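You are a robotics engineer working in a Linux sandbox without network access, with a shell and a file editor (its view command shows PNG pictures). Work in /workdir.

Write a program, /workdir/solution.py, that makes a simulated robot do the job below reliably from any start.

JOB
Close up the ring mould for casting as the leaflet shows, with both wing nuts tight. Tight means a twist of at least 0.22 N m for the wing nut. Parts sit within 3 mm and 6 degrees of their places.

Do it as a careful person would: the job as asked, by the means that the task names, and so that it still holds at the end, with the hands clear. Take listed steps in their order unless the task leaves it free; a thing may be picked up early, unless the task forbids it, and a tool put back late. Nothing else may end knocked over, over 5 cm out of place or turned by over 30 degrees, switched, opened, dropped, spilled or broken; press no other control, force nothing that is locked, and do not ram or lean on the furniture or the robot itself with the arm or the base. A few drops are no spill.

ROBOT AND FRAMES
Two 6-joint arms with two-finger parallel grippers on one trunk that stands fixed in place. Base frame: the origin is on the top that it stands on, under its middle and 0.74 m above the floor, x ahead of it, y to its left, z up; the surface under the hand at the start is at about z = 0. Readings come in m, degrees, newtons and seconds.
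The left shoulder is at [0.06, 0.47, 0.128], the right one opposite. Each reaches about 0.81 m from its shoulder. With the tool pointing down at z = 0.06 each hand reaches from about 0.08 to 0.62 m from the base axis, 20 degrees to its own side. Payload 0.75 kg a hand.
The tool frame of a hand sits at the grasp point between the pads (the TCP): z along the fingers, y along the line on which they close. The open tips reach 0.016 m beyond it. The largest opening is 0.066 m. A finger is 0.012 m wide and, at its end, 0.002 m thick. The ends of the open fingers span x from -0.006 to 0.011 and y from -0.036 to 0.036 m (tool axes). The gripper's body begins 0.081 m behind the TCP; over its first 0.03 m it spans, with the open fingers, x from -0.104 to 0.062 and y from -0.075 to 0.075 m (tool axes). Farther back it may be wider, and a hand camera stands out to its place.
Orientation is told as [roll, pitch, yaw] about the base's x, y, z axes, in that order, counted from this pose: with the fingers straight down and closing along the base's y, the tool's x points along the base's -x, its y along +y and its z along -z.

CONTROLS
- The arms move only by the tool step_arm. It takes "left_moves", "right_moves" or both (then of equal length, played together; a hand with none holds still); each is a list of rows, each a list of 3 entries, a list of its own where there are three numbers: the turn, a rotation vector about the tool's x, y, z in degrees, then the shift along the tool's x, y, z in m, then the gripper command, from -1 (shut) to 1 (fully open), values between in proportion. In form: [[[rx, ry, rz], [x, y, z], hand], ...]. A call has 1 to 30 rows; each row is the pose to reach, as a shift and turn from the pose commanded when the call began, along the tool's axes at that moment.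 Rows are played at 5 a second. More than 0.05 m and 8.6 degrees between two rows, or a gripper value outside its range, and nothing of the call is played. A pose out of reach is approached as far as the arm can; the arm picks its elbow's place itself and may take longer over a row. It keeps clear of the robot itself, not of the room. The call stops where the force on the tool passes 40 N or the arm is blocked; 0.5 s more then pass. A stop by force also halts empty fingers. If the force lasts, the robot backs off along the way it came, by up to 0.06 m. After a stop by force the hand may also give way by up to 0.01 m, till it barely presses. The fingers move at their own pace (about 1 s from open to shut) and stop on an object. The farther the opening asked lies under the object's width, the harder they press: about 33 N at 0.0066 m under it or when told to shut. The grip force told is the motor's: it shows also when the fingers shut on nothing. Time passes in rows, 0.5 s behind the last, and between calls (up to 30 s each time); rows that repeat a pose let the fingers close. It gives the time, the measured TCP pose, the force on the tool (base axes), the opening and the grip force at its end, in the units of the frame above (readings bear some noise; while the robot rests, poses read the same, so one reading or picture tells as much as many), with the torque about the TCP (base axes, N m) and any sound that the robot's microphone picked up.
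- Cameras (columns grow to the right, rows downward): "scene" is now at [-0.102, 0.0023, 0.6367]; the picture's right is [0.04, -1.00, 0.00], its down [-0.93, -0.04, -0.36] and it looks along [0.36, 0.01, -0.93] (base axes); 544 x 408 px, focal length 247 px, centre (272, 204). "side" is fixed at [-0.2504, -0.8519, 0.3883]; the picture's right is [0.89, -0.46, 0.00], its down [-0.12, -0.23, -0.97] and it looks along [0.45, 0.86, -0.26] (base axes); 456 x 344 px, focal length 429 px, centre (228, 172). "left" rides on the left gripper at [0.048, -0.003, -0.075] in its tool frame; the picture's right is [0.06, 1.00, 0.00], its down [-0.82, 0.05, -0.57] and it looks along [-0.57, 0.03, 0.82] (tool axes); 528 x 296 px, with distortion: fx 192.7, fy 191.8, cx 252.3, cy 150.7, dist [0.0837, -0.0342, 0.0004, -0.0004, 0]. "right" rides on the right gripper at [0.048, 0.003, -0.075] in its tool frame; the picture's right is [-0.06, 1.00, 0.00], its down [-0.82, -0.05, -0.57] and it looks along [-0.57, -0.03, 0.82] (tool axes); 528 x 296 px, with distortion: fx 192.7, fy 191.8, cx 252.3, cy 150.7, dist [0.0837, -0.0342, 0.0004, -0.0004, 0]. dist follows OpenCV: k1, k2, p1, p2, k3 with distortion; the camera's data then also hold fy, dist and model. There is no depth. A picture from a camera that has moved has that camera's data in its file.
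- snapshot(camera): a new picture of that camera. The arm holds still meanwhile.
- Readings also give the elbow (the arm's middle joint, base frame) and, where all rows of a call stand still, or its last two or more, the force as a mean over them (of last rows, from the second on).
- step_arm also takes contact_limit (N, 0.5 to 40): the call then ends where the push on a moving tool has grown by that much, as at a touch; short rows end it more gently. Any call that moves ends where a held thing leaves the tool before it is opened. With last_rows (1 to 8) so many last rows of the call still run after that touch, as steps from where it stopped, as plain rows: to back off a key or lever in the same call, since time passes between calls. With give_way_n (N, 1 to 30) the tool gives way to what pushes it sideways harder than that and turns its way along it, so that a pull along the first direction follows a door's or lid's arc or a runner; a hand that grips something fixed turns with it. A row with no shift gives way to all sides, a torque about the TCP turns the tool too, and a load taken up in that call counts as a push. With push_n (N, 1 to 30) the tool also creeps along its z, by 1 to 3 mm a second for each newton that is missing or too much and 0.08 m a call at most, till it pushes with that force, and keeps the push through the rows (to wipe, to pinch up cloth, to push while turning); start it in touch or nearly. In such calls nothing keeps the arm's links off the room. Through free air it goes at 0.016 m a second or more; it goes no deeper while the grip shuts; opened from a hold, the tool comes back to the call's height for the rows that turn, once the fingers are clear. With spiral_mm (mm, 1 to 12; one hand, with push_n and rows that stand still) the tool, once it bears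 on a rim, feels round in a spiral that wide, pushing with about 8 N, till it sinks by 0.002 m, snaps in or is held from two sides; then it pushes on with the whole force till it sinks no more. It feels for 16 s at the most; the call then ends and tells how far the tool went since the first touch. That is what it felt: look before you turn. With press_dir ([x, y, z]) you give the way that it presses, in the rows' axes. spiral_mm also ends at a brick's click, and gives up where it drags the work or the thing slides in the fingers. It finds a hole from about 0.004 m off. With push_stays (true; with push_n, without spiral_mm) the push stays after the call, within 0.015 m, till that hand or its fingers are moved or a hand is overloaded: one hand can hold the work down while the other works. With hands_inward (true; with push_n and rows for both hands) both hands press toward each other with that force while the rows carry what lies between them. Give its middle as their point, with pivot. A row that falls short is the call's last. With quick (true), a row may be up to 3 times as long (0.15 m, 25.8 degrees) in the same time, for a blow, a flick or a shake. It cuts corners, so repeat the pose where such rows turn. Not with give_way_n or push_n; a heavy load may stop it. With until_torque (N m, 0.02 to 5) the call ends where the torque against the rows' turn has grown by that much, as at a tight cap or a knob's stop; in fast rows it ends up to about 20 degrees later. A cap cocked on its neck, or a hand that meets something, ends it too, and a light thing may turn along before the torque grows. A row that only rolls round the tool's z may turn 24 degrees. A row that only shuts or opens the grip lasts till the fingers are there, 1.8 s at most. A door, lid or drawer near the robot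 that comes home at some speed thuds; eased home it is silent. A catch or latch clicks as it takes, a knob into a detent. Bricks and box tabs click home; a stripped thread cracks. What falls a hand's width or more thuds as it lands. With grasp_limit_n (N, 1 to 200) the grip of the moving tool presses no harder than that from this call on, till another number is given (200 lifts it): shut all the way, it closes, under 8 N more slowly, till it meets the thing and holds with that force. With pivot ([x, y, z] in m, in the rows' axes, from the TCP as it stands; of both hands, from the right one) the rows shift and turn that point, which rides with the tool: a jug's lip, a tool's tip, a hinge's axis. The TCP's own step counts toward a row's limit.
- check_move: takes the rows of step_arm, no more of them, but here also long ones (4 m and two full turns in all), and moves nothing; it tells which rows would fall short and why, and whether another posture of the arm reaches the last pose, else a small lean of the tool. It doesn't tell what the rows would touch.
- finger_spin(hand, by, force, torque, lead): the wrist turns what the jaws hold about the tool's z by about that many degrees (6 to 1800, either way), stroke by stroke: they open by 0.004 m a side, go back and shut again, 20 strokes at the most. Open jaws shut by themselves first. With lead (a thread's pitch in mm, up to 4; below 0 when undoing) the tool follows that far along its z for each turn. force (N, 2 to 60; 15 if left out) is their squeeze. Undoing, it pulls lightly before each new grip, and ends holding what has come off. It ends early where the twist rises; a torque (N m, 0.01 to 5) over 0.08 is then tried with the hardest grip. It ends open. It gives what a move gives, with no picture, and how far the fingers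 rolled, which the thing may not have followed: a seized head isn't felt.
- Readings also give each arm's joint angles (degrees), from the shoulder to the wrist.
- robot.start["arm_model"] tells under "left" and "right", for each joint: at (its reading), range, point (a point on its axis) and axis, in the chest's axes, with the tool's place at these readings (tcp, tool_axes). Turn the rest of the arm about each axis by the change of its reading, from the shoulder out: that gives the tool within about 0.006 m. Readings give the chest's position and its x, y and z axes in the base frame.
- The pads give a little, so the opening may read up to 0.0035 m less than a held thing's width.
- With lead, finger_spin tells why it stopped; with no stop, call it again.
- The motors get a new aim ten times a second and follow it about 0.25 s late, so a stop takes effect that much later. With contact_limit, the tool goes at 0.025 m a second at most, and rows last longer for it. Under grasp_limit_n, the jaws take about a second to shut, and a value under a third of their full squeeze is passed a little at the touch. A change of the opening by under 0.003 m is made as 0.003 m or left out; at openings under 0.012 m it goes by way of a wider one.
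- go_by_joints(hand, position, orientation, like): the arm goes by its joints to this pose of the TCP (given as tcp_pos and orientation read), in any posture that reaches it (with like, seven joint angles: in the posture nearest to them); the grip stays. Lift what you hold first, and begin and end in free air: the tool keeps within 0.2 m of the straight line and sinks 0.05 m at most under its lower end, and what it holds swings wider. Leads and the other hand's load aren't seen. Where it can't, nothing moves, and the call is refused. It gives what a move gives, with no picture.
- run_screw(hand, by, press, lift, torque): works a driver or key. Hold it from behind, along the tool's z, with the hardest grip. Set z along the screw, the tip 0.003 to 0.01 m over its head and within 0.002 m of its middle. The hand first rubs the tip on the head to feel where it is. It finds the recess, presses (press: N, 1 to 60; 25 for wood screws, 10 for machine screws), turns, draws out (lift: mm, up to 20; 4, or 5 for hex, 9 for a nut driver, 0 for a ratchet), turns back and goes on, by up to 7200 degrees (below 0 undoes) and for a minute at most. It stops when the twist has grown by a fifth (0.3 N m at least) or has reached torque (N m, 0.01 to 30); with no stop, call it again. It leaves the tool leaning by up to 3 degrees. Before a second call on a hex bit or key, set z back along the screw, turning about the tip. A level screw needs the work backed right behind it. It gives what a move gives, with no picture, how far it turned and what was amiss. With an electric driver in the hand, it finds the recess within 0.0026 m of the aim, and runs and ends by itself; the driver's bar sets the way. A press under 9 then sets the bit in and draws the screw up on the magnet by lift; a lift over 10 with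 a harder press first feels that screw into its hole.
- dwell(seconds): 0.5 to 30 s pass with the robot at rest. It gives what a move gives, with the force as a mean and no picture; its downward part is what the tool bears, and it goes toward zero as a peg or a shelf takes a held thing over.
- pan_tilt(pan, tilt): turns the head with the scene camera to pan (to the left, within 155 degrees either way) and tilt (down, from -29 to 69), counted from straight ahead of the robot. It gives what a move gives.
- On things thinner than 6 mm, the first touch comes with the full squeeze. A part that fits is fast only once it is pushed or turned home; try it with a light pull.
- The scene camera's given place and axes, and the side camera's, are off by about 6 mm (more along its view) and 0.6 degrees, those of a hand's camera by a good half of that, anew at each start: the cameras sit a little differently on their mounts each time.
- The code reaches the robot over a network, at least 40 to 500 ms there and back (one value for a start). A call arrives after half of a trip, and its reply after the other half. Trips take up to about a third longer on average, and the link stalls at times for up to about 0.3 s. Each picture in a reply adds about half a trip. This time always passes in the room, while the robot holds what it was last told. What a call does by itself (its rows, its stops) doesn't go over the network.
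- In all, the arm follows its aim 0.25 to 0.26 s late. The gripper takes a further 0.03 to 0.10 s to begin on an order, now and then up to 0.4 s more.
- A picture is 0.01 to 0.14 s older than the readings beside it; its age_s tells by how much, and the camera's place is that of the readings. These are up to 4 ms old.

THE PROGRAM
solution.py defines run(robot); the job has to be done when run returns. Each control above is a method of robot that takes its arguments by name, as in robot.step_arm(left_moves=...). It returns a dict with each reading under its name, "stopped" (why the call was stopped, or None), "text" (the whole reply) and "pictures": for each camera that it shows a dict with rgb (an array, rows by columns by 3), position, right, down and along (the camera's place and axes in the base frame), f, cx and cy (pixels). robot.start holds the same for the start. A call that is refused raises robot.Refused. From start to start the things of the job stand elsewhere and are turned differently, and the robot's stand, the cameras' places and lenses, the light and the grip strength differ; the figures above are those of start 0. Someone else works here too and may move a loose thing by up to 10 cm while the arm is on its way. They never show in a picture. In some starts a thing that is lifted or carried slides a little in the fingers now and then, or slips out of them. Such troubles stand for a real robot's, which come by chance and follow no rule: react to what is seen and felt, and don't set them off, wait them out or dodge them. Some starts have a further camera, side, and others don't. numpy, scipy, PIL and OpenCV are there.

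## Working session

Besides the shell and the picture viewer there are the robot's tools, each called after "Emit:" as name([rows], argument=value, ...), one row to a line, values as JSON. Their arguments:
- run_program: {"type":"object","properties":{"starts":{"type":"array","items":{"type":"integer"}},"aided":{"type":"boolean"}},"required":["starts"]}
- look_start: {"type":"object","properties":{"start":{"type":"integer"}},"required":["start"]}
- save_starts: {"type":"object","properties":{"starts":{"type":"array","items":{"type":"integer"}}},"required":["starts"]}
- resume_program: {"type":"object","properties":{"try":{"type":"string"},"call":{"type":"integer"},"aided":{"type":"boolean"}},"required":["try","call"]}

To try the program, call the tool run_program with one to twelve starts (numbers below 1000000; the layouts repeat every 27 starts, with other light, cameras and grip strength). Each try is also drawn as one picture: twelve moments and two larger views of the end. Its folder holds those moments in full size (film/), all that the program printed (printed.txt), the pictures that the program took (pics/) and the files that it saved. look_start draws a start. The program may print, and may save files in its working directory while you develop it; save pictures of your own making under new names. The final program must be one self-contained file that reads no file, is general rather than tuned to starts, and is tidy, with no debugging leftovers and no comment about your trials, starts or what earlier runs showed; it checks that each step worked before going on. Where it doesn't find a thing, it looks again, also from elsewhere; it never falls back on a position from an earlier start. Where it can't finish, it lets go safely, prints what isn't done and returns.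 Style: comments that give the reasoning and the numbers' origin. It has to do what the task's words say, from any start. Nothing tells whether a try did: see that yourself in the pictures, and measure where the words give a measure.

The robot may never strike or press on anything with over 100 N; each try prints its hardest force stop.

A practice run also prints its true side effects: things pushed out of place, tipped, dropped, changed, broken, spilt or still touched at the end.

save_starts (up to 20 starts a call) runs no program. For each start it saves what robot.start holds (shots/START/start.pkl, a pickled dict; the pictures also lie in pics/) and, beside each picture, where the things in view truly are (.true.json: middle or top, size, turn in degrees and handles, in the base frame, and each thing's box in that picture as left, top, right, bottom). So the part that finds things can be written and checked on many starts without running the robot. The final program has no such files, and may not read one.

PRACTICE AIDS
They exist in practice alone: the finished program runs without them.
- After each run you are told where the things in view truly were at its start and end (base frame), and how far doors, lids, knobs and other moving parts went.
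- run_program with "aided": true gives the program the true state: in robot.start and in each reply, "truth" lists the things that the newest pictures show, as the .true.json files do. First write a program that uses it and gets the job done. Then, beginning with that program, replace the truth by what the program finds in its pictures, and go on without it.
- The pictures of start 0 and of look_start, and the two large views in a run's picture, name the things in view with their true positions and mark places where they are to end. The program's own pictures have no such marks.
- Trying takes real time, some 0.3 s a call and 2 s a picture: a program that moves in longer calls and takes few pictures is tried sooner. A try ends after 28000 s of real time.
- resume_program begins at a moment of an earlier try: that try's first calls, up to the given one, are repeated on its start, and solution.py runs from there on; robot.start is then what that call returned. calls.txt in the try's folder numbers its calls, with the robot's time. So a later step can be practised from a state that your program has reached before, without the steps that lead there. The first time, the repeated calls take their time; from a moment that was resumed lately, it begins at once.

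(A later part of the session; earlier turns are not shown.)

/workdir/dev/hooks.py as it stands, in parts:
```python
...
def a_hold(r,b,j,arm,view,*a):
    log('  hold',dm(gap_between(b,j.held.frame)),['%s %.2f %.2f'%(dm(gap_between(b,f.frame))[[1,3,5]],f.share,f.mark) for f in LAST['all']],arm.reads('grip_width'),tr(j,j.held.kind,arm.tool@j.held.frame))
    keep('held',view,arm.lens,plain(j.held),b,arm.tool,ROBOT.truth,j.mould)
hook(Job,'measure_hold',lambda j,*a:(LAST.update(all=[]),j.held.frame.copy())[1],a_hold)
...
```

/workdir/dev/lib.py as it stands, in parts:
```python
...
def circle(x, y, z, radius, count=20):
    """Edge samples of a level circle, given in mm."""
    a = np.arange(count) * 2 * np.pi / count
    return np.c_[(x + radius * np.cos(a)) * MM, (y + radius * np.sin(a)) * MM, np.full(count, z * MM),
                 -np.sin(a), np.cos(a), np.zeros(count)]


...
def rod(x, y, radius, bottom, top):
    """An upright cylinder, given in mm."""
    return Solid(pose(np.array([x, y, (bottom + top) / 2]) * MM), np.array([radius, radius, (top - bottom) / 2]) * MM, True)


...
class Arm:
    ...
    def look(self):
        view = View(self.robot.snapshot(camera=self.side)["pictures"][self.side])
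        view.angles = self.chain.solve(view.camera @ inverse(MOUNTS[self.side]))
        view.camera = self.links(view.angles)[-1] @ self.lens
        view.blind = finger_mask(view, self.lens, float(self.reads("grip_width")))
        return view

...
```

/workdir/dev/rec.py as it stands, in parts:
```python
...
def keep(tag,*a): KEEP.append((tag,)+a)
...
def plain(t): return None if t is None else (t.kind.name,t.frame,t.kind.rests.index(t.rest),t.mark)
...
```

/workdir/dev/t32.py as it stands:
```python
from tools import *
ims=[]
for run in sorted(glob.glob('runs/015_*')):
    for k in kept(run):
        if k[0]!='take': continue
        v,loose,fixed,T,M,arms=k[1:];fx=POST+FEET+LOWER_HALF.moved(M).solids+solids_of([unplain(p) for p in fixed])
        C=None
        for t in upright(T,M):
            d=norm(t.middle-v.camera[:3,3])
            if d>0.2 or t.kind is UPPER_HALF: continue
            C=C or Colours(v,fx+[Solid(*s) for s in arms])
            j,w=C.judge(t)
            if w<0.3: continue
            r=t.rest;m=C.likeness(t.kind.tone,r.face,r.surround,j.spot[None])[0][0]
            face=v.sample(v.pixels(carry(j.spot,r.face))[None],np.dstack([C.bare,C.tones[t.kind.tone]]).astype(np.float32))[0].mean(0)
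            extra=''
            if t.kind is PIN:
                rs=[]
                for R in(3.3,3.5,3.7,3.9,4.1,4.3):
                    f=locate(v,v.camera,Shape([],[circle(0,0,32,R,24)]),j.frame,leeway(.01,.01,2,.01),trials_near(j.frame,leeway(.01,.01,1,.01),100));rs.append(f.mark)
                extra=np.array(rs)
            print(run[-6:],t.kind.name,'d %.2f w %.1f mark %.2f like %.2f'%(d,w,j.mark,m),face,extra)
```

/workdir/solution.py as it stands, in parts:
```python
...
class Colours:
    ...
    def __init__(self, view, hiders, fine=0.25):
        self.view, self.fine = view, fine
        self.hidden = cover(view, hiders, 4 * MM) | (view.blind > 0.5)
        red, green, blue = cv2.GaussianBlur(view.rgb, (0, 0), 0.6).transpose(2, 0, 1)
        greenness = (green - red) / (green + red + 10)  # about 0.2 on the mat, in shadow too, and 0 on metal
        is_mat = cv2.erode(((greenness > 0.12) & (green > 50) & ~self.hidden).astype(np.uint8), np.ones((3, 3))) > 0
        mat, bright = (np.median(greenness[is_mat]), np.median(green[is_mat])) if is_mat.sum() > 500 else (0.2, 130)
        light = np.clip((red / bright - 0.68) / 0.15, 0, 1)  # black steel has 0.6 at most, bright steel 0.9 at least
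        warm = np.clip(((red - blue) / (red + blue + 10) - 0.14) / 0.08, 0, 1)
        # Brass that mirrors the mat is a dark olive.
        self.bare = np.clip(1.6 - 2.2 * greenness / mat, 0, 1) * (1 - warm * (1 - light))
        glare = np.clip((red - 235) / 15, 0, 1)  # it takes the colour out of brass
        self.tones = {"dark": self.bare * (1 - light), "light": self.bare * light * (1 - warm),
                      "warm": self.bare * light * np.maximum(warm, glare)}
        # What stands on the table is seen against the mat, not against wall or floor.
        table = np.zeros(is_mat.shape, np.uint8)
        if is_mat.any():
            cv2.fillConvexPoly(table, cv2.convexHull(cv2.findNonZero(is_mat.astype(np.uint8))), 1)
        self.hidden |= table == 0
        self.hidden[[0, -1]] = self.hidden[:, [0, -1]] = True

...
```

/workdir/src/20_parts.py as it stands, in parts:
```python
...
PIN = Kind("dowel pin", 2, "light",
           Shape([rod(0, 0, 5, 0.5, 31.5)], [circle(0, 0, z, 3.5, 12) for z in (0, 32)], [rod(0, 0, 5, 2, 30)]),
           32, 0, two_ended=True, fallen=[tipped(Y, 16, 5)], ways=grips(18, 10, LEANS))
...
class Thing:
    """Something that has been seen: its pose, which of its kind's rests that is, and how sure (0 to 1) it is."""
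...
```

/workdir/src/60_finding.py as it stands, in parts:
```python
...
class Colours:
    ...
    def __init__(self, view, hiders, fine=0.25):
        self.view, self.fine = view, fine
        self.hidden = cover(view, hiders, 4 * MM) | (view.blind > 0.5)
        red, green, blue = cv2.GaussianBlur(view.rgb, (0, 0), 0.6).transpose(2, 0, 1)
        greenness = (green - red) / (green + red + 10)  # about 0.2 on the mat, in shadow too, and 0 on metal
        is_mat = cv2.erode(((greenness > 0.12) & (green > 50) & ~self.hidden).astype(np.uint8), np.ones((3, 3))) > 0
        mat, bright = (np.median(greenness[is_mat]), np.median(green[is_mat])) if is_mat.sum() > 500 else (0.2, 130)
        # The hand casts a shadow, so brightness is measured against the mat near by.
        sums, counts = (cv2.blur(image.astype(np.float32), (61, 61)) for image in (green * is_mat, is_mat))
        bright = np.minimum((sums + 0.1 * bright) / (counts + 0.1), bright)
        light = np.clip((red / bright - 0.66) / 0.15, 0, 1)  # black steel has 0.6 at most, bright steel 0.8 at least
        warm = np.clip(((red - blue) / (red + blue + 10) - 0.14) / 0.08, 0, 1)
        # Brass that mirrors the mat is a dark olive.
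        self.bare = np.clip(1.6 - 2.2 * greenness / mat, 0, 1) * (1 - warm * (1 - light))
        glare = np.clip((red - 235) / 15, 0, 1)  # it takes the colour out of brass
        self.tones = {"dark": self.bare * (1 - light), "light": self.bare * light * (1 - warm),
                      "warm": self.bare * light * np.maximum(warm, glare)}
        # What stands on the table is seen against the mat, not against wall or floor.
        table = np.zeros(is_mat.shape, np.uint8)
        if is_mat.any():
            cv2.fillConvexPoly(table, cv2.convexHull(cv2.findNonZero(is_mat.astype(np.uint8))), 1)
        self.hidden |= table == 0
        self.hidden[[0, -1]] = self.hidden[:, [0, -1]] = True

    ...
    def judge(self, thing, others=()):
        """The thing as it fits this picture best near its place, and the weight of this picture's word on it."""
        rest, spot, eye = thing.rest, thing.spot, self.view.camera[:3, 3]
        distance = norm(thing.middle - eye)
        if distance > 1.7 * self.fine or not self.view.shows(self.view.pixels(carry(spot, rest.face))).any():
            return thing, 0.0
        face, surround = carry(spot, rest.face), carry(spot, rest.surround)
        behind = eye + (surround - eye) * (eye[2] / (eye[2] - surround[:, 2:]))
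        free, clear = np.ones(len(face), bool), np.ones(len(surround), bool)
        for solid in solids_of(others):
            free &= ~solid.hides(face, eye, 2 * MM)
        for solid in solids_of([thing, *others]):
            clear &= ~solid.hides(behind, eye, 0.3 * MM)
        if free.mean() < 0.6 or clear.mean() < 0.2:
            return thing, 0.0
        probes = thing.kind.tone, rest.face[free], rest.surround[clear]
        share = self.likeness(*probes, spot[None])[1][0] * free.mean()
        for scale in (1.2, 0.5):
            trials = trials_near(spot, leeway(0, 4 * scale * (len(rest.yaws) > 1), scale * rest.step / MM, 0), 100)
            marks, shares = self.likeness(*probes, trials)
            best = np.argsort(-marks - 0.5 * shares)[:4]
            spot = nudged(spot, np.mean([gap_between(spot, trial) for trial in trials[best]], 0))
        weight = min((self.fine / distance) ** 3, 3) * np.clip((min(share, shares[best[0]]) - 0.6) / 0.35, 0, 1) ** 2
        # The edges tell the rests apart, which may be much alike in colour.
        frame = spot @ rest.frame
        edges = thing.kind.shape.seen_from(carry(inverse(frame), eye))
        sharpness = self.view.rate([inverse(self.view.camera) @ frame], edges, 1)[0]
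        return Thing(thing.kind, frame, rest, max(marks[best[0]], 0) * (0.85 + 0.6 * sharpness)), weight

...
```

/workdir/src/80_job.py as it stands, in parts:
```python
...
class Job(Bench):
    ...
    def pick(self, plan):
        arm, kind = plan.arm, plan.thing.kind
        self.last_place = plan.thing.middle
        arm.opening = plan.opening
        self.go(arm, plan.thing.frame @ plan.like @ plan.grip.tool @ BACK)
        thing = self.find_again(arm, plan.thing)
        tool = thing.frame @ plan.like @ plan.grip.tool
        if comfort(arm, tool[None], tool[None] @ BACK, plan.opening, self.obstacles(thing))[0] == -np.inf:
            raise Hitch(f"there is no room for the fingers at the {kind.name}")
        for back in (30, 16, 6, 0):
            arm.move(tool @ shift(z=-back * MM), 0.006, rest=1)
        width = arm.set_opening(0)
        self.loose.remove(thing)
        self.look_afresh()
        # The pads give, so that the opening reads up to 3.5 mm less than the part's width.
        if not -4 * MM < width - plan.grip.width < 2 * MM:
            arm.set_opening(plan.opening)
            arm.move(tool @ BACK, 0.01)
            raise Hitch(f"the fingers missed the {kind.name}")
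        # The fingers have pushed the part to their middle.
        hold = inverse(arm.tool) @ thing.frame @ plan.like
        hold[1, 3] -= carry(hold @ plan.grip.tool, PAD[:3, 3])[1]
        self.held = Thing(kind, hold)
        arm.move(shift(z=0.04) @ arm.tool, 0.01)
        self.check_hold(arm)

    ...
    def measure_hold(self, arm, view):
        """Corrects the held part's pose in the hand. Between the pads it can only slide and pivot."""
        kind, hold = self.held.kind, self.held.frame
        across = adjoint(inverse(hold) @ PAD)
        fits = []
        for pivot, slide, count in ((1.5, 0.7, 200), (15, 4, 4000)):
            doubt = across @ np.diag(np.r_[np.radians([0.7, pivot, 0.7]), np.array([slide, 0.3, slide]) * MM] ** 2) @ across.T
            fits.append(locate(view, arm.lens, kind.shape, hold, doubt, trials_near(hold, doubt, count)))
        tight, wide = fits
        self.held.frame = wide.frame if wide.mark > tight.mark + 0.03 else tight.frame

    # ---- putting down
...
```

```bash
cd /workdir && python3 - <<'E'
s=open('src/60_finding.py').read()
old=s[s.index("        # The hand casts a shadow"):s.index("        warm = np.clip(")]
new='''        light = np.clip((red / bright - 0.68) / 0.15, 0, 1)  # black steel has 0.6 at most, bright steel 0.9 at least
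'''
s=s.replace(old,new)
s=s.replace('''"warm": self.bare * light * np.maximum(warm, glare)}''','''"warm": self.bare * light * np.maximum(warm, glare), "any": self.bare}''')
s=s.replace('''        probes = thing.kind.tone, rest.face[free], rest.surround[clear]
''','''        # Right under the hand, bright steel mirrors the dark hand; but from so near, the shape tells enough.
        tone = "any" if thing.kind.tone == "light" and distance < 0.17 else thing.kind.tone
        probes = tone, rest.face[free], rest.surround[clear]
''')
open('src/60_finding.py','w').write(s)
s=open('src/20_parts.py').read()
s=s.replace('''[circle(0, 0, z, 3.5, 12) for z in (0, 32)], [rod(0, 0, 5, 2, 30)]),''','''[circle(0, 0, z, 3.6, 20) for z in (0, 32)], [rod(0, 0, 5, 2, 30)]),''')
open('src/20_parts.py','w').write(s)
s=open('src/80_job.py').read()
s=s.replace("        self.held.frame = wide.frame if wide.mark > tight.mark + 0.03 else tight.frame\n","        if kind is not PIN:\n            self.held.frame = tight.frame\n")
s=s.replace("        self.held = Thing(kind, hold)\n","        self.held = Thing(kind, hold)\n        self.first_look = arm.look()\n")
open('src/80_job.py','w').write(s)
s=open('dev/hooks.py').read()
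s=s.replace("keep('held',view,arm.lens,plain(j.held),b,arm.tool,ROBOT.truth,j.mould)","keep('held',view,arm.lens,plain(j.held),b,arm.tool,ROBOT.truth,j.mould,getattr(j,'first_look',None))")
open('dev/hooks.py','w').write(s)
E
python3 build.py rec hooks m1; cd dev; python3 t32.py | cut -c1-70 | grep pin; python3 t26.py 6 | cut -c1-260 | grep -v post
```

```text
start0 dowel pin d 0.19 w 2.1 mark 1.05 like 0.82 [0.91 0.91] [0.55 0.
start0 dowel pin d 0.14 w 3.0 mark 0.68 like 0.48 [0.76 0.48] [-0.03 -
start0 dowel pin d 0.14 w 3.0 mark 0.76 like 0.63 [0.79 0.64] [0.17 0.
start0 dowel pin d 0.14 w 3.0 mark 0.67 like 0.24 [0.77 0.25] [ 0.03  
start1 dowel pin d 0.15 w 3.0 mark 0.99 like 0.90 [0.92 0.89] [0.56 0.
start1 dowel pin d 0.15 w 3.0 mark 0.95 like 0.84 [0.87 0.83] [0.53 0.
start4 dowel pin d 0.19 w 2.3 mark 1.01 like 0.87 [0.91 0.89] [0.55 0.
start4 dowel pin d 0.15 w 3.0 mark 0.84 like 0.74 [0.85 0.75] [0.27 0.
start4 dowel pin d 0.15 w 3.0 mark 0.92 like 0.82 [0.88 0.82] [0.37 0.
  final 12 ['half 0.96 d2', 'core 0.98 d0', 'core 0.97 d1', 'wash 0.94 d0', 'nut 0.94 d1', 'bush 0.93 d2', 'nut 0.93 d1', 'core 0.92 d0', 'core 0.91 d0', 'wash 0.90 d1', 'pin 0.89 d1', 'pin(L) 0.75 d2']
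  rest ['!pin 0.71 d18', '!bush(L) 0.61 d4', '!bush(L) 0.61 d4', '!pin 0.56 d212']
  final 12 ['half 0.94 d2', 'core 1.02 d0', 'wash 0.99 d0', 'core 0.97 d1', 'core 0.96 d3', 'pin 0.93 d1', 'nut 0.93 d1', 'pin 0.89 d0', 'wash 0.88 d1', 'nut 0.85 d2', 'core 0.84 d2', 'bush(L) 0.85 d1']
  rest ['!bush 0.70 d5', '!bush(L) 0.69 d12']
  final 12 ['half 1.05 d7', 'wash 1.02 d1', 'core 1.01 d1', 'wash 0.99 d1', 'pin 0.98 d1', 'pin 0.95 d1', 'core 0.94 d1', 'core 0.91 d2', 'nut 0.90 d0', 'core 0.84 d1', 'nut 0.81 d2', 'bush 0.77 d1']
  rest ['!nut 0.59 d292']
  final 12 ['half 0.75 d5', 'core 1.06 d1', 'wash 1.02 d0', 'core 1.00 d0', 'nut 0.98 d1', 'core 0.98 d0', 'wash 0.94 d1', 'pin 0.93 d1', 'pin 0.91 d1', 'bush 0.90 d1', 'core 0.90 d1', 'nut 0.86 d1']
  rest ['!nut 0.58 d204', '!nut 0.57 d332', '!pin 0.57 d560', '!bush(L) 0.55 d5']
  final 12 ['half 0.95 d2', 'pin 1.05 d1', 'pin 1.00 d1', 'core 0.99 d0', 'wash 0.98 d1', 'nut 0.98 d1', 'nut 0.98 d0', 'core 0.98 d1', 'core 0.95 d1', 'core 0.91 d1', 'bush(L) 0.89 d1', 'wash 0.81 d0']
  rest ['!bush(L) 0.66 d11', '!bush 0.63 d3']
  final 12 ['half 0.94 d4', 'core 0.99 d0', 'nut 0.97 d1', 'wash 0.94 d0', 'wash 0.94 d1', 'bush 0.94 d1', 'core 0.92 d1', 'core 0.92 d1', 'nut 0.92 d1', 'core 0.89 d0', 'pin 0.85 d1', 'pin 0.85 d1']
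  rest ['!pin 0.58 d386', '!pin 0.55 d392']
```

Emit:
run_program(starts=[0,1,2,3,5,6,8,9,10,11], aided=true)

```text
start 0: the program ran to its end; ended at 775 s after 374 calls; force stops 0; side effects: none; picture: runs/016_start0/film.png
truly, at the start (base frame, m): dowel pin middle [-0.013, 0.266, 0.016], turned 22.0 degrees; slot core middle [0.145, 0.204, 0.015], turned -128.0 degrees; slot core middle [0.304, 0.269, 0.015], turned 22.0 degrees; slot core middle [-0.036, 0.091, 0.015], turned -155.0 degrees; slot core middle [0.259, 0.079, 0.015], turned -152.0 degrees; upper mould half middle [0.268, -0.31, 0.017], turned -97.0 degrees; pouring bush middle [0.015, 0.159, 0.02], turned 144.0 degrees; thick washer middle [0.272, 0.017, 0.003], turned -21.0 degrees; thick washer middle [0.234, 0.14, 0.003], turned -63.0 degrees; wing nut middle [0.01, -0.197, 0.011], turned -24.0 degrees; wing nut middle [0.044, -0.07, 0.011], turned 178.0 degrees; mould leaflet middle [0.461, 0.044, 0.133], turned -87.0 degrees; aluminium ingot middle [0.446, 0.47, 0.016], turned -2.0 degrees; aluminium ingot middle [0.451, 0.395, 0.016], turned 3.0 degrees; dowel holder middle [0.206, 0.32, 0.008], turned -90.0 degrees
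truly, at the end (base frame, m): dowel pin middle [0.183, 0.129, 0.028], turned -63.0 degrees; dowel pin middle [0.109, -0.029, 0.028], turned -23.0 degrees; slot core middle [0.174, 0.015, 0.027], turned -90.0 degrees; slot core middle [0.118, 0.085, 0.027], turned 90.0 degrees; slot core middle [0.118, 0.015, 0.027], turned 90.0 degrees; slot core middle [0.174, 0.085, 0.027], turned -90.0 degrees; upper mould half middle [0.147, 0.05, 0.041], turned 90.0 degrees; pouring bush middle [0.147, 0.05, 0.064], turned 174.0 degrees; thick washer middle [0.147, 0.129, 0.039], turned -124.0 degrees; thick washer middle [0.145, -0.029, 0.039], turned -79.0 degrees; wing nut middle [0.01, -0.197, 0.011], turned -24.0 degrees; wing nut middle [0.044, -0.07, 0.011], turned 178.0 degrees; raw d-ring middle [0.253, -0.625, 0.027], turned -90.0 degrees; raw rectangle ring middle [0.21, -0.625, 0.025], turned -90.0 degrees; raw slider middle [0.167, -0.625, 0.026], turned -90.0 degrees; raw rectangle ring middle [0.124, -0.625, 0.025], turned -90.0 degrees

start 1: the simulator could not run this start; take another

start 2: the simulator could not run this start; take another

start 3: the simulator could not run this start; take another

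start 5: the simulator could not run this start; take another

start 6: the simulator could not run this start; take another

start 8: the simulator could not run this start; take another

start 9: the program ran to its end; ended at 836 s after 365 calls; force stops 0; side effects: none; picture: runs/016_start9/film.png
truly, at the start (base frame, m): dowel pin middle [0.049, 0.141, 0.016], turned -43.0 degrees; dowel pin middle [0.195, 0.259, 0.016], turned 125.0 degrees; slot core middle [0.344, 0.188, 0.015], turned -122.0 degrees; slot core middle [0.169, 0.213, 0.015], turned -154.0 degrees; slot core middle [0.41, 0.278, 0.015], turned -152.0 degrees; slot core middle [0.353, 0.103, 0.015], turned 110.0 degrees; upper mould half middle [0.23, -0.233, 0.017], turned -126.0 degrees; pouring bush middle [0.263, 0.188, 0.02], turned 22.0 degrees; thick washer middle [0.049, 0.095, 0.003], turned -72.0 degrees; thick washer middle [0.341, -0.011, 0.003], turned 49.0 degrees; wing nut middle [0.112, -0.007, 0.011], turned -133.0 degrees; wing nut middle [-0.002, -0.138, 0.011], turned 137.0 degrees; mould leaflet middle [0.493, 0.011, 0.133], turned -87.0 degrees; dowel holder middle [0.256, 0.32, 0.008], turned -90.0 degrees; aluminium ingot middle [0.501, 0.395, 0.016], turned 3.0 degrees; aluminium ingot middle [0.496, 0.47, 0.016], turned -2.0 degrees
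truly, at the end (base frame, m): dowel pin middle [0.233, 0.129, 0.028], turned 77.0 degrees; dowel pin middle [0.159, -0.029, 0.028], turned -82.0 degrees; slot core middle [0.224, 0.085, 0.027], turned -90.0 degrees; slot core middle [0.168, 0.085, 0.027], turned 90.0 degrees; slot core middle [0.168, 0.015, 0.027], turned 90.0 degrees; slot core middle [0.224, 0.015, 0.027], turned 90.0 degrees; upper mould half middle [0.196, 0.049, 0.041], turned -90.0 degrees; pouring bush middle [0.196, 0.049, 0.064], turned 172.0 degrees; thick washer middle [0.196, 0.129, 0.039], turned -43.0 degrees; thick washer middle [0.196, -0.03, 0.039], turned -71.0 degrees; wing nut middle [0.067, 0.056, 0.011], turned -135.0 degrees; wing nut middle [-0.002, -0.138, 0.011], turned 137.0 degrees; dowel holder middle [0.256, 0.32, 0.008], turned -90.0 degrees; raw rectangle ring middle [0.26, -0.625, 0.025], turned -90.0 degrees; raw d-ring middle [0.303, -0.625, 0.027], turned -90.0 degrees; raw slider middle [0.217, -0.625, 0.026], turned -90.0 degrees

start 10: the program ran to its end; ended at 754 s after 337 calls; force stops 0; side effects: none; picture: runs/016_start10/film.png
truly, at the start (base frame, m): slot core middle [0.236, 0.12, 0.015], turned -162.0 degrees; slot core middle [0.283, 0.4, 0.015], turned -44.0 degrees; slot core middle [0.342, 0.293, 0.015], turned -93.0 degrees; slot core middle [0.063, 0.3, 0.015], turned 21.0 degrees; upper mould half middle [0.284, -0.378, 0.017], turned 74.0 degrees; pouring bush middle [0.339, 0.128, 0.02], turned 86.0 degrees; thick washer middle [0.296, -0.061, 0.003], turned -176.0 degrees; thick washer middle [0.304, 0.056, 0.003], turned -40.0 degrees; wing nut middle [0.09, -0.126, 0.011], turned -31.0 degrees;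 wing nut middle [0.089, -0.197, 0.011], turned -71.0 degrees; mould leaflet middle [0.494, -0.002, 0.133], turned -86.0 degrees; dowel holder middle [0.256, 0.27, 0.008], turned -90.0 degrees; aluminium ingot middle [0.501, 0.345, 0.016], turned 3.0 degrees; aluminium ingot middle [0.496, 0.42, 0.016], turned -2.0 degrees
truly, at the end (base frame, m): dowel pin middle [0.159, -0.079, 0.028], turned 87.0 degrees; dowel pin middle [0.233, 0.079, 0.028], turned -56.0 degrees; slot core middle [0.224, -0.035, 0.027], turned -90.0 degrees; slot core middle [0.168, -0.035, 0.027], turned -90.0 degrees; slot core middle [0.168, 0.035, 0.027], turned -90.0 degrees; slot core middle [0.224, 0.035, 0.027], turned 90.0 degrees; upper mould half middle [0.197, 0.0, 0.041], turned -90.0 degrees; pouring bush middle [0.197, 0.0, 0.064], turned 116.0 degrees; thick washer middle [0.197, -0.079, 0.039], turned -176.0 degrees; thick washer middle [0.197, 0.079, 0.039], turned -161.0 degrees; wing nut middle [0.09, -0.126, 0.011], turned -31.0 degrees; wing nut middle [0.089, -0.197, 0.011], turned -71.0 degrees; dowel holder middle [0.256, 0.27, 0.008], turned -90.0 degrees; mould leaflet middle [0.494, -0.002, 0.133], turned -86.0 degrees; raw rectangle ring middle [0.26, -0.675, 0.025], turned -90.0 degrees; raw d-ring middle [0.303, -0.675, 0.027], turned -90.0 degrees

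start 11: the program ran to its end; ended at 722 s after 381 calls; force stops 0; side effects: none; picture: runs/016_start11/film.png
truly, at the start (base frame, m): dowel pin middle [0.315, 0.132, 0.016], turned 122.0 degrees; dowel pin middle [0.059, 0.207, 0.016], turned -98.0 degrees; slot core middle [0.125, 0.305, 0.015], turned 26.0 degrees; slot core middle [0.321, 0.03, 0.015], turned 32.0 degrees; slot core middle [-0.01, 0.249, 0.015], turned -149.0 degrees; slot core middle [0.079, -0.078, 0.015], turned 146.0 degrees; upper mould half middle [0.283, -0.296, 0.017], turned 164.0 degrees; pouring bush middle [0.331, -0.044, 0.02], turned -30.0 degrees; thick washer middle [0.078, 0.037, 0.003], turned 122.0 degrees; thick washer middle [0.299, -0.101, 0.003], turned 79.0 degrees; wing nut middle [0.066, -0.185, 0.011], turned 0.0 degrees; wing nut middle [0.098, -0.251, 0.011], turned 165.0 degrees; mould leaflet middle [0.495, 0.094, 0.133], turned -83.0 degrees; dowel holder middle [0.256, 0.32, 0.008], turned -90.0 degrees; aluminium ingot middle [0.501, 0.395, 0.016], turned 3.0 degrees
truly, at the end (base frame, m): dowel pin middle [0.233, 0.129, 0.028], turned 92.0 degrees; dowel pin middle [0.159, -0.029, 0.028], turned -84.0 degrees; slot core middle [0.168, 0.085, 0.027], turned 90.0 degrees; slot core middle [0.224, 0.015, 0.027], turned -90.0 degrees; slot core middle [0.224, 0.085, 0.027], turned -90.0 degrees; slot core middle [0.168, 0.015, 0.027], turned -90.0 degrees; upper mould half middle [0.197, 0.049, 0.041], turned 90.0 degrees; pouring bush middle [0.197, 0.05, 0.064], turned 180.0 degrees; thick washer middle [0.196, 0.128, 0.039], turned 92.0 degrees; thick washer middle [0.197, -0.029, 0.039], turned 151.0 degrees; wing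 nut middle [0.066, -0.185, 0.011], turned 0.0 degrees; wing nut middle [0.098, -0.251, 0.011], turned 165.0 degrees; dowel holder middle [0.256, 0.32, 0.008], turned -90.0 degrees; mould leaflet middle [0.495, 0.094, 0.133], turned -83.0 degrees; raw rectangle ring middle [0.26, -0.625, 0.025], turned -90.0 degrees; raw d-ring middle [0.303, -0.625, 0.027], turned -90.0 degrees
```

```bash
cd /workdir; free -m; nproc; df -h . | tail -1; for s in 1 2 3 5 6 8; do echo "== $s"; ls runs/016_start$s 2>&1 | tr '\n' ' '; tail -n 2 runs/016_start$s/log.txt 2>&1 | cut -c1-150; done; for s in 0 9 10 11; do tail -n1 runs/016_start$s/log.txt; du -sh runs/016_start$s; done; cat /sys/fs/cgroup/memory.max /sys/fs/cgroup/memory.events 2>/dev/null
```

```text
               total        used        free      shared  buff/cache   available
Mem:            3984         277        3804          13          53        3706
Swap:              0           0           0
2
/dev/vda        252G  3.4G   78G   5% /
== 1
cp log.txt pics printed.txt solution.py   picked 0.0224 22.0 hold [ 0.14 -0.27  0.05  0.45 -0.01 -0.02]
  sight right [ 0.06 -0.21 -0.03 -0.09 -0.05 -0.55] sh 0.92 mk 0.26
== 2
cp log.txt pics printed.txt solution.py   picked 0.0154 30.8 hold [ 0.06  0.03  0.25 -0.01 -0.02 -0.06]
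  sight left [-0.01  0.05 -0.03  0.06 -0.13  0.02] sh 0.99 mk 0.21
== 3
cp log.txt pics printed.txt solution.py   sight left [ 0.02  0.02  0.05 -0.   -0.12  0.02] sh 1.00 mk 0.19
  hold [-0.17 -1.05  0.07  0.37  0.07  0.26] ['[-1.05  0.37  0.26] 0.88 0.27', '[-1.2   0.34  0.2 ] 0.78 0.28'] 0.0154 T[-0.5  0.2  1.6] tilt 0 yaw -9
== 5
cp log.txt pics printed.txt solution.py   again [ 0.1  -0.06  0.95  0.15  0.36 -0.45] sh 0.81 mk 0.36 from plan [ 0.1  -0.07  4.59  0.96  0.21 -0.45] T[0.1 0.1 1. ] tilt 0 yaw 115.0
  picked 0.0152 33.1 hold [ 0.13  0.01  0.04  0.41 -0.04 -0.34]
== 6
cp log.txt pics printed.txt solution.py   lined 3 [-0.38 -0.01  2.37]
  BLOCKED [-0.1  -0.04  5.04] [ 1.1 -7.2  1.2]
== 8
cp log.txt pics printed.txt solution.py   again [ 0.07 -0.09 -0.   -0.14 -0.11 -0.31] sh 0.90 mk 0.36 from plan [ 0.07 -0.09 -0.    0.62  0.66 -0.31] T[-0.1 -1.   0.3] tilt 0 yaw 51.0
  picked 0.0311 27.3 hold [ 0.07 -0.23 -0.18 -0.   -0.03 -0.4 ]
END t 774.9 calls 374 real 2446 cpu 209
114M	runs/016_start0
END t 834.5 calls 365 real 2522 cpu 215
108M	runs/016_start9
END t 753.9 calls 337 real 2382 cpu 211
108M	runs/016_start10
END t 721.9 calls 381 real 2432 cpu 210
110M	runs/016_start11
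```

```bash
cd /workdir && for s in 0 9; do echo == $s; grep -v "^  File\|^    \|^Traceback\|CHECKPOINT\|sight\|picked" runs/016_start$s/log.txt | sed 's/  */ /g' | cut -c1-190 | awk '/surveyed/||p{p=1;print}' | grep -v "take_in.*\[\]" ; done
```

```text
== 0
surveyed ['half(262,-308)1.03', 'wash(233,139)0.98', 'wash(270,15)0.98', 'core(258,77)0.98', 'bush(16,160)0.90', 'core(146,204)0.87', 'core(-37,91)0.87', 'nut(42,-70)0.84', 'pin(87,254)0.82'
PLAN dowel pin left -5.5 cost 0.0 open 24 pin(87,254)0.82 -> [182.86 128.07 11.97] 0.2s
 take_in left [0.09 0.25 0.08] 12/12 0.2s ['pin(87,254)0.69']
 again [ 0.04 0.01 0.01 0.34 0.49 -0.21] sh 0.69 mk 0.04 from plan [ 0.04 0.01 0.01 0.45 1.09 -0.21] T[-0.2 -0.7 0.2] tilt 0 yaw -64.0
 hold [0. 0. 0. 0. 0. 0.] ['[0.51 0.25 0.2 ] 0.92 0.06', '[-43.44 -7.81 2.6 ] 0.86 0.17'] 0.0084 T[0.3 0.1 0.2] tilt 0 yaw -64.0
 lined 3 [-0.07 -0.14 3.24]
 lowered [-0.05 0. -0.09] [-0.4 -1.3 10.6]
 seat [ 0.35 -0.4 0. -0.17 -0.08 1.06] sh 0.75 mk 0.12 T[-0. 0. 0.] tilt 0 yaw -64.0 t 149.6
PLAN dowel pin left -5.5 cost 0.0 open 24 pin(-12,267)0.82 -> [107.38 -29.23 11.97] 0.5s
 take_in left [-0.01 0.27 0.08] 10/11 0.2s ['pin(-12,267)0.69']
 again [0.09 0.01 0.01 0.53 0.23 0.1 ] sh 0.56 mk 0.01 from plan [0.09 0.01 0.01 0.8 0.67 0.1 ] T[-0.1 -0.5 -0.1] tilt 0 yaw 22.0
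 hold [0. 0. 0. 0. 0. 0.] ['[-0.58 0.23 0.21] 0.67 0.05', '[18.3 5.11 -3.46] 0.67 0.10'] 0.0084 T[ 0.6 0. -0.3] tilt 0 yaw -23.0
 lined 3 [-0.16 -0.34 0.97]
 lowered [-0.13 -0.9 -0.01] [-0.4 -1. 2.1]
 seat [ 0.97 0.38 0.01 0.46 -0.09 -2.89] sh 0.82 mk 0.28 T[ 0. -0. 0.] tilt 0 yaw -23.0 t 184.9
surveyed ['half(262,-308)1.03', 'core(-37,91)0.98', 'wash(233,139)0.98', 'wash(270,15)0.98', 'core(258,77)0.98', 'bush(16,160)0.92', 'nut(42,-70)0.84', 'core(306,267)0.83', 'nut(7,-196)0.81'
PLAN slot core left -5.5 cost 0.0 open 30 core(258,77)0.98 -> [173.45 84.15 11.97] 0.1s
 again [ 0.03 0.09 0.62 0.02 0.03 -0.26] sh 0.85 mk 0.39 from plan [ 0.03 0.09 0.13 -0.55 -0.22 -0.26] T[0.7 0.1 0.7] tilt 0 yaw -152.0
 hold [ 0.42 0.7 0.05 -0.56 -0.19 0.74] ['[ 0.7 -0.56 0.74] 0.94 0.32', '[ 0.59 -0.73 1. ] 0.94 0.32'] 0.0153 T[0.8 0.7 0.5] tilt 0 yaw -90.0
 lined 3 [0.35 0.38 1.46]
 lowered [-0.57 -0.61 -1. ] [-1.3 -1.1 7.6]
 seat [-0.04 0.27 -0.16 -0.09 -0.66 -1.56] sh 0.86 mk 0.44 T[-0. 0. 0.5] tilt 0 yaw -90.0 t 228.0
PLAN slot core left -5.5 cost 0.0 open 30 core(306,267)0.83 -> [117.45 84.68 11.97] 0.1s
 again [-0.09 0.2 1.39 -0.13 -0.29 -0.77] sh 0.84 mk 0.41 from plan [-0.09 0.2 2.51 -1.6 -0.33 -0.77] T[0.3 0. 1.2] tilt 0 yaw 22.0
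 hold [-0.17 0.4 -0.19 -0.72 0.02 0.43] ['[ 0.4 -0.72 0.43] 0.91 0.33', '[ 0.32 -0.85 0.61] 0.91 0.32'] 0.0153 T[ 0.8 -0.1 1.1] tilt 0 yaw 90.0
 lined 3 [0.03 0.55 1.77]
 lowered [-0.38 -0.4 -0.99] [ 0.2 -1.5 1.3]
 seat [-0.31 -0.22 0.02 0.02 -0.32 -1.78] sh 0.89 mk 0.48 T[0. 0. 0.5] tilt 0 yaw 90.0 t 264.4
PLAN slot core left -5.9 cost 0.0 open 30 core(144,202)0.90 -> [172.79 14.16 11.97] 0.3s
 take_in left [0.14 0.2 0.08] 8/8 0.5s ['wash(270,15)0.59']
 again [-0.04 0.01 0.41 -0.42 0.02 -0.27] sh 0.84 mk 0.43 from plan [-0.04 0.01 0.21 1.7 1.17 -0.27] T[ 0.1 -0.2 0.7] tilt 0 yaw -128.0
 hold [ 0.07 0.73 -0.28 -0.24 0.04 0.36] ['[ 0.73 -0.24 0.36] 0.79 0.28', '[ 0.71 -0.35 0.57] 0.78 0.28'] 0.0153 T[0.4 0.8 0.5] tilt 0 yaw -90.0
 lined 7 [-0.03 -0.37 3.65]
 lowered [-0.57 0.05 -0.33] [-1.5 4.3 1.9]
 seat [-0.22 0.05 -0.18 0.04 -0.42 -2.16] sh 0.84 mk 0.42 T[ 0. -0. 0.5] tilt 0 yaw -90.0 t 327.2
surveyed ['half(262,-308)1.03', 'wash(233,139)1.01', 'core(-37,91)0.98', 'bush(16,160)0.92', 'wash(270,16)0.86', 'nut(42,-70)0.82', 'nut(7,-196)0.81']
PLAN slot core left -8.3 cost 2.5 open 52 core(-37,91)0.98 -> [116.79 14.68 11.97] 0.9s
 again [ 0.06 0. 0.51 -0.22 0.1 -0.21] sh 0.95 mk 0.45 from plan [ 0.06 0. 1.03 1.1 1.55 -0.21] T[-0.2 -0.1 0.7] tilt 0 yaw -155.0
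 hold [-0.01 -0.71 -0.15 -1.1 0.09 0.14] ['[-0.71 -1.1 0.14] 0.88 0.18', '[12.32 9.44 10.25] 0.69 0.27'] 0.0372 T[0.4 0. 0.6] tilt 0 yaw 89.0
 lined 3 [-0.11 0.22 2.1 ]
 lowered [ 0.12 -0.13 -0.81] [-1.4 6.1 0.4]
 seat [ 0.03 0.31 -0.05 -0.28 0.01 -1.41] sh 1.00 mk 0.49 T[ 0. -0. 0.5] tilt 0 yaw 90.0 t 392.1
PLAN upper half right -5.1 cost 0.0 open 50 half(262,-308)1.03 -> [145.12 49.42 23.97] 0.1s
 again [ 0.08 -0.06 -0.01 2.1 -3.21 -0.43] sh 0.94 mk 0.37 from plan [ 0.08 -0.07 0.11 2.34 -3.66 -0.43] T[-0.6 -0.2 0.4] tilt 0 yaw -97.0
 hold [-0.06 0.05 -0.04 0.19 0.04 0.01] ['[0.05 0.19 0.01] 0.97 0.27', '[0.05 0.19 0. ] 0.97 0.27'] 0.0357 T[ 0.9 -0.1 0.6] tilt 1 yaw 90.0
 lined 3 [-0.01 -0.21 -0.62]
 BLOCKED [-0.35 0.42 9.56] [-0.6 -4.1 -3.7]
 hold [-0.01 0.02 -0.01 0.01 0. 0.01] ['[0.02 0.01 0.01] 0.97 0.26', '[0.02 0.01 0.01] 0.97 0.26'] 0.0357 T[ 0.6 -0.1 1.5] tilt 0 yaw 90.0
 lined 3 [0.55 0.02 0.66]
 lowered [ 0.27 0.2 -0.42] [-2.6 -9.8 -6.2]
 seat [ 0.04 -0.12 -0.1 0.25 -0.15 -0.32] sh 0.94 mk 0.29 T[1. 0. 0.] tilt 0 yaw 90.0 t 510.0
PLAN pouring bush left -5.0 cost 0.0 open 46 bush(16,160)0.92 -> [145.12 49.42 44.97] 0.1s
 again [ 0.01 -0.16 0.01 0.91 -0.07 -0.61] sh 0.91 mk 0.36 from plan [ 0.01 -0.16 0.01 -0.12 -0.06 -0.61] T[-0.5 -0.5 0.6] tilt 0 yaw 144.0
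 hold [-0.65 -0.28 -0. 0.2 0.33 -0.16] ['[-0.28 0.2 -0.16] 0.98 0.24', '[-0.27 0.22 -0.2 ] 0.98 0.24'] 0.0312 T[0.2 0.1 0.2] tilt 1 yaw 173.0
 lined 16 [-0.16 -0.62 15.26]
 BLOCKED [ 0.41 -2.41 12.48] [-0.9 -0.7 10.3]
 hold [-0.08 0.05 -0. 0.08 0.05 -0.04] ['[ 0.05 0.08 -0.04] 0.96 0.25', '[ 0.06 0.1 -0.06] 0.96 0.24'] 0.0312 T[ 0. -0.3 1. ] tilt 1 yaw 174.0
 lined 3 [-0.4 0.09 1.63]
 lowered [ 0.12 -0.01 0.04] [ 0.5 -0.1 1.6]
 seat [ 0.95 0.36 -0.02 0.7 0.26 -1.77] sh 0.89 mk 0.43 T[ 1. 0. -1.] tilt 0 yaw 174.0 t 588.2
PLAN washer left -8.9 cost 0.0 open 38 wash(270,16)0.86 -> [145.86 128.41 36.97] 4.0s
 again [ 0. 0.03 0. 0.4 -0.1 -0.43] sh 0.88 mk 0.37 from plan [ 0. 0.03 0. 1.05 -0.91 -0.43] T[-0.3 0. 0.9] tilt 0 yaw -21.0
 hold [ 0.03 1.94 -0. -0.64 0.03 1.53] ['[ 1.94 -0.64 1.53] 0.81 0.36', '[-16.92 -2.34 4.45] 0.73 0.47'] 0.0225 T[-0.5 2.5 -0.9] tilt 1 yaw -126.0
 lined 16 [ 0.88 -0.98 15.28]
 BLOCKED [ 0.83 -0.38 9.22] [ 0.6 -0.6 11.3]
 hold [-0.03 -0.23 -0. -0.31 0.03 0.58] ['[-0.23 -0.31 0.58] 0.73 0.33', '[-19.04 -1.7 2.79] 0.73 0.45'] 0.0225 T[1.4 1.5 2.9] tilt 2 yaw -125.0
 lined 7 [ 0.46 -0.34 2.23]
 lowered [-0.48 -0.81 -0.84] [-0.1 -1.2 2. ]
 seat [-0.45 0.36 0. 0.66 -0.1 -2.7 ] sh 0.96 mk 0.62 T[ 1. 0. -0.5] tilt 0 yaw -124.0 t 728.8
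PLAN washer left -9.0 cost 0.0 open 38 wash(233,138)1.02 -> [144.38 -29.58 36.97] 2.5s
 again [-0.01 0.05 -0. 0.75 -0.07 -0.36] sh 0.83 mk 0.19 from plan [-0.01 0.05 -0. 0.58 1.44 -0.36] T[-0.1 -0.6 0.8] tilt 0 yaw -63.0
 hold [-0.02 1.19 -0. -0.11 0.05 1.71] ['[ 1.19 -0.11 1.71] 0.70 0.30', '[-17.23 -1.84 4.53] 0.74 0.36'] 0.0228 T[ 0.1 -0.5 2.6] tilt 0 yaw -79.0
 lined 7 [ 0.37 -0.28 2. ]
 lowered [-0.04 0.47 -2.36] [ 1. -7.3 -0.3]
 seat [ 0. -0. -0. -0.23 0.01 -3.57] sh 0.50 mk 0.61 T[-1. -0. -0.5] tilt 0 yaw -79.0 t 774.9
END t 774.9 calls 374 real 2446 cpu 209
== 9
surveyed ['half(232,-234)1.02', 'bush(265,187)1.03', 'wash(53,96)1.01', 'nut(115,-7)1.00', 'wash(343,-11)0.99', 'core(172,212)0.97', 'pin(198,258)0.93', 'core(348,188)0.91', 'core(357,102)0.
PLAN dowel pin left -5.5 cost 0.0 open 24 pin(52,141)0.87 -> [235.87 128.61 12.04] 0.4s
 again [ 0.02 -0.14 0. 0.33 0.35 -0.54] sh 0.75 mk 0.27 from plan [ 0.02 -0.14 0. 0.62 0.89 -0.54] T[-1. -0.5 0.6] tilt 0 yaw -43.0
 hold [0. 0. 0. 0. 0. 0.] ['[-0.36 0.37 0.37] 0.81 -0.03', '[-30.83 -2.2 5.28] 0.76 0.11'] 0.0087 T[ 0.1 -1.5 0.1] tilt 1 yaw 77.0
 lined 7 [0.24 0.05 1.68]
 lowered [ 0.56 0.83 -0.01] [0.6 1.6 9.7]
 seat [ 0.5 1.13 -0.02 -0.19 0.29 -1.78] sh 0.89 mk 0.08 T[0. 0. 0.] tilt 0 yaw 77.0 t 159.9
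PLAN dowel pin left -5.6 cost 0.0 open 24 pin(198,258)0.93 -> [161.26 -29.11 12.04] 0.5s
 again [-0.01 0.04 0. -0.19 0.32 -0.21] sh 0.88 mk 0.39 from plan [-0.01 0.04 0. -0.12 0.8 -0.21] T[0.4 0.1 0.3] tilt 0 yaw 125.0
 hold [0. 0. 0. 0. 0. 0.] ['[0.56 0.12 0.19] 0.87 0.04', '[-42.39 -8.88 3.67] 0.71 0.14'] 0.0087 T[ 0.7 -0.5 0.2] tilt 0 yaw -85.0
 lined 3 [ 0.33 -0.36 2.75]
 lowered [-0.06 0.02 -0.14] [-1.1 8.1 -0.8]
 seat [-0.05 0.04 -0.04 0.11 0.08 -0.82] sh 0.85 mk 0.07 T[0. 0. 0.] tilt 0 yaw -85.0 t 210.3
PLAN slot core left -5.6 cost 0.0 open 30 core(170,212)0.73 -> [170.7 84.86 12.04] 0.3s
 again [-0.02 -0.07 0.61 0.09 0.19 -0.11] sh 0.87 mk 0.28 from plan [-0.02 -0.07 0.87 1.59 1.05 -0.11] T[ 0.3 -0.2 0.6] tilt 0 yaw -154.0
 hold [ 0.35 5.01 0.47 0.58 -0.13 0.41] ['[5.01 0.58 0.41] 0.90 0.34', '[-1.28 -0.82 0.61] 0.93 0.32'] 0.0156 T[0.5 0.7 0.7] tilt 0 yaw 90.0
 lined 7 [-0.02 0.48 1.19]
 BLOCKED [-0.01 -1.51 7.15] [-0.3 2.8 9.5]
 hold [ 0.3 -4.21 0.04 -0.84 -0.15 0.12] ['[-4.21 -0.84 0.12] 0.95 0.33', '[-4.88 -1.13 0.19] 0.92 0.34'] 0.0156 T[ 0.9 -0.4 0.9] tilt 5 yaw 90.0
 lined 7 [ 0.19 -0.38 1.84]
 lowered [-0.3 -0.12 -0.26] [0.8 0.1 3.6]
 seat [ 0.22 0.09 0.2 -0.14 -0.55 -1.43] sh 0.90 mk 0.46 T[0. 0. 0.5] tilt 0 yaw 90.0 t 281.6
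PLAN slot core left -6.5 cost 0.0 open 30 core(348,188)0.91 -> [226.7 84.64 12.04] 0.6s
 again [-0.07 0.03 -0.1 -0.27 -0.1 -0.46] sh 0.90 mk 0.47 from plan [-0.07 0.03 -0.16 -1.41 -0.67 -0.46] T[0.2 0.3 1. ] tilt 0 yaw -122.0
 hold [ 0.43 0.51 0.29 0.44 -0.18 0.26] ['[0.51 0.44 0.26] 0.94 0.33', '[0.61 0.49 0.27] 0.94 0.32'] 0.0156 T[0.8 0.6 0.5] tilt 0 yaw -90.0
 lined 7 [-0.17 -0.24 2.45]
 lowered [-0.27 -0.3 -0.74] [ 0.1 -0.8 5.7]
 seat [ 0.12 0.82 0. -0.33 -0.28 -0.97] sh 0.93 mk 0.46 T[0. 0. 0.5] tilt 0 yaw -90.0 t 333.0
PLAN slot core left -7.0 cost 1.5 open 52 core(357,102)0.88 -> [226.43 14.64 12.04] 0.5s
 again [-0.03 0.17 1.48 -0.53 -0.43 -0.94] sh 0.98 mk 0.41 from plan [-0.03 0.17 2.01 -1.14 -0.77 -0.94] T[0.1 1.1 1.5] tilt 0 yaw 110.0
 hold [ 0.16 0.89 0.35 -0.52 -0. -0.03] ['[ 0.89 -0.52 -0.03] 0.90 0.21', '[-29.01 -11.12 -7.04] 1.00 0.24'] 0.0375 T[ 0.8 -0.3 1.7] tilt 0 yaw 90.0
 lined 3 [0.13 0.42 2.04]
 lowered [-0.87 0.01 -1.26] [-3.2 4.6 1.5]
 seat [ 0.83 -0.02 -0.12 -0.17 -0.28 -0.73] sh 0.90 mk 0.44 T[0. 0. 0.5] tilt 0 yaw 90.0 t 376.9
PLAN slot core left -8.2 cost 2.5 open 52 core(416,278)0.85 -> [170.43 14.86 12.04] 0.3s
 again [-0.02 0.21 0.11 -0.37 0.47 -0.92] sh 0.96 mk 0.46 from plan [-0.02 0.21 -0.31 -2.97 -1.29 -0.92] T[0.6 0.5 1.5] tilt 0 yaw -152.0
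 hold [-0.07 -0.09 -0.13 -0.34 -0.06 -0.58] ['[-0.09 -0.34 -0.58] 0.97 0.24', '[-0.26 -0.31 -0.84] 0.90 0.24'] 0.0375 T[-0.3 -0.6 1.1] tilt 0 yaw 90.0
 lined 7 [-0.07 -0.3 2.13]
 lowered [ 0.03 0.12 -1.14] [-0.8 2.3 1.1]
 seat [ 0.41 0.23 0.15 0.15 -0.31 -1.9 ] sh 0.95 mk 0.53 T[0. 0. 0.5] tilt 0 yaw 90.0 t 480.3
PLAN upper half right -5.1 cost 0.0 open 50 half(232,-234)1.02 -> [198.56 49.75 24.04] 0.1s
 again [-0.04 -0.11 -0.76 -0.81 0.91 -0.1 ] sh 0.92 mk 0.39 from plan [-0.04 -0.11 -0.75 -0.76 0.72 -0.1 ] T[ 0.2 -0.5 0.1] tilt 0 yaw -126.0
 hold [-0.08 -0.51 -0.03 -0.54 0.05 0.14] ['[-0.51 -0.54 0.14] 0.97 0.29', '[-0.51 -0.54 0.15] 0.97 0.29'] 0.0357 T[ 0.3 -1.1 0.5] tilt 1 yaw -90.0
 lined 15 [-0.02 0.07 4.31]
 lowered [-0.03 0.13 -0.88] [-0.7 -4.7 -1.2]
 seat [-0.02 0.02 0.12 -0.08 -0.44 -0.58] sh 0.89 mk 0.29 T[ 0. -1. 0.] tilt 0 yaw -90.0 t 562.5
PLAN pouring bush left -5.0 cost 0.0 open 46 bush(266,188)1.09 -> [198.56 49.75 45.04] 0.1s
 again [ 0.08 -0.06 0. 0.72 0.29 -0.26] sh 0.97 mk 0.35 from plan [ 0.08 -0.06 0. -0.18 -0.15 -0.26] T[0.4 0.1 0.3] tilt 0 yaw 22.0
 hold [-0.03 -0.46 -0. -0.33 0.03 -0.45] ['[-0.46 -0.33 -0.45] 0.98 0.31', '[-0.47 -0.32 -0.49] 0.98 0.31'] 0.0312 T[0.8 0. 0.2] tilt 0 yaw 172.0
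 lined 7 [-0.38 -0.17 3.5 ]
 lowered [-0.59 -0.02 -0.7 ] [-0.1 -1. 1.3]
 seat [ 0.3 0.28 0.18 -0.24 -0.07 -1.53] sh 0.93 mk 0.48 T[ 0. -1. -1.] tilt 0 yaw 172.0 t 694.1
PLAN washer right -8.9 cost 0.0 open 38 wash(342,-12)0.99 -> [198.26 -29.25 37.04] 3.8s
 again [ 0. 0. -0. -0.37 0.17 0.07] sh 0.85 mk 0.32 from plan [ 0. 0. -0. 0.56 0.63 0.07] T[ 0.3 -0.9 0.5] tilt 0 yaw 49.0
 hold [ 0.12 0.15 0.01 -0.32 -0.2 0.68] ['[ 0.15 -0.32 0.68] 0.68 0.19', '[-17.07 -1.74 2.45] 0.61 0.18'] 0.0228 T[-0.5 -2.3 1.3] tilt 0 yaw -71.0
 lined 11 [-0.09 0.03 1.66]
 lowered [ 0.36 1.02 -1.52] [1.2 0.9 1.4]
 seat [ 0.79 -0.42 -0. -0.24 -0.44 -1.91] sh 1.00 mk 0.60 T[ 0. -1. -0.5] tilt 0 yaw -71.0 t 775.5
PLAN washer left -9.2 cost 0.0 open 38 wash(53,96)0.96 -> [198.87 128.75 37.04] 2.6s
 again [ 0.01 -0.02 0. 0.24 0.12 -0.25] sh 0.88 mk 0.27 from plan [ 0.01 -0.02 0. -1.24 -0.93 -0.25] T[0.1 0.1 0.8] tilt 0 yaw -72.0
 hold [ 0.15 2.53 -0. -0.37 0.13 1.06] ['[ 2.53 -0.37 1.06] 0.76 0.23', '[ 2.43 -0.84 1.98] 0.76 0.24'] 0.0225 T[ 0.5 -1.6 1.3] tilt 0 yaw -43.0
 lined 7 [0.43 0.16 1.92]
 lowered [-0.07 0.6 -0.28] [0. 0.7 1.8]
 seat [ 0.94 -0.46 -0. -0.35 -0.38 -1.48] sh 0.96 mk 0.59 T[-0. 0. -0.5] tilt 0 yaw -43.0 t 834.5
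END t 834.5 calls 365 real 2522 cpu 215
```

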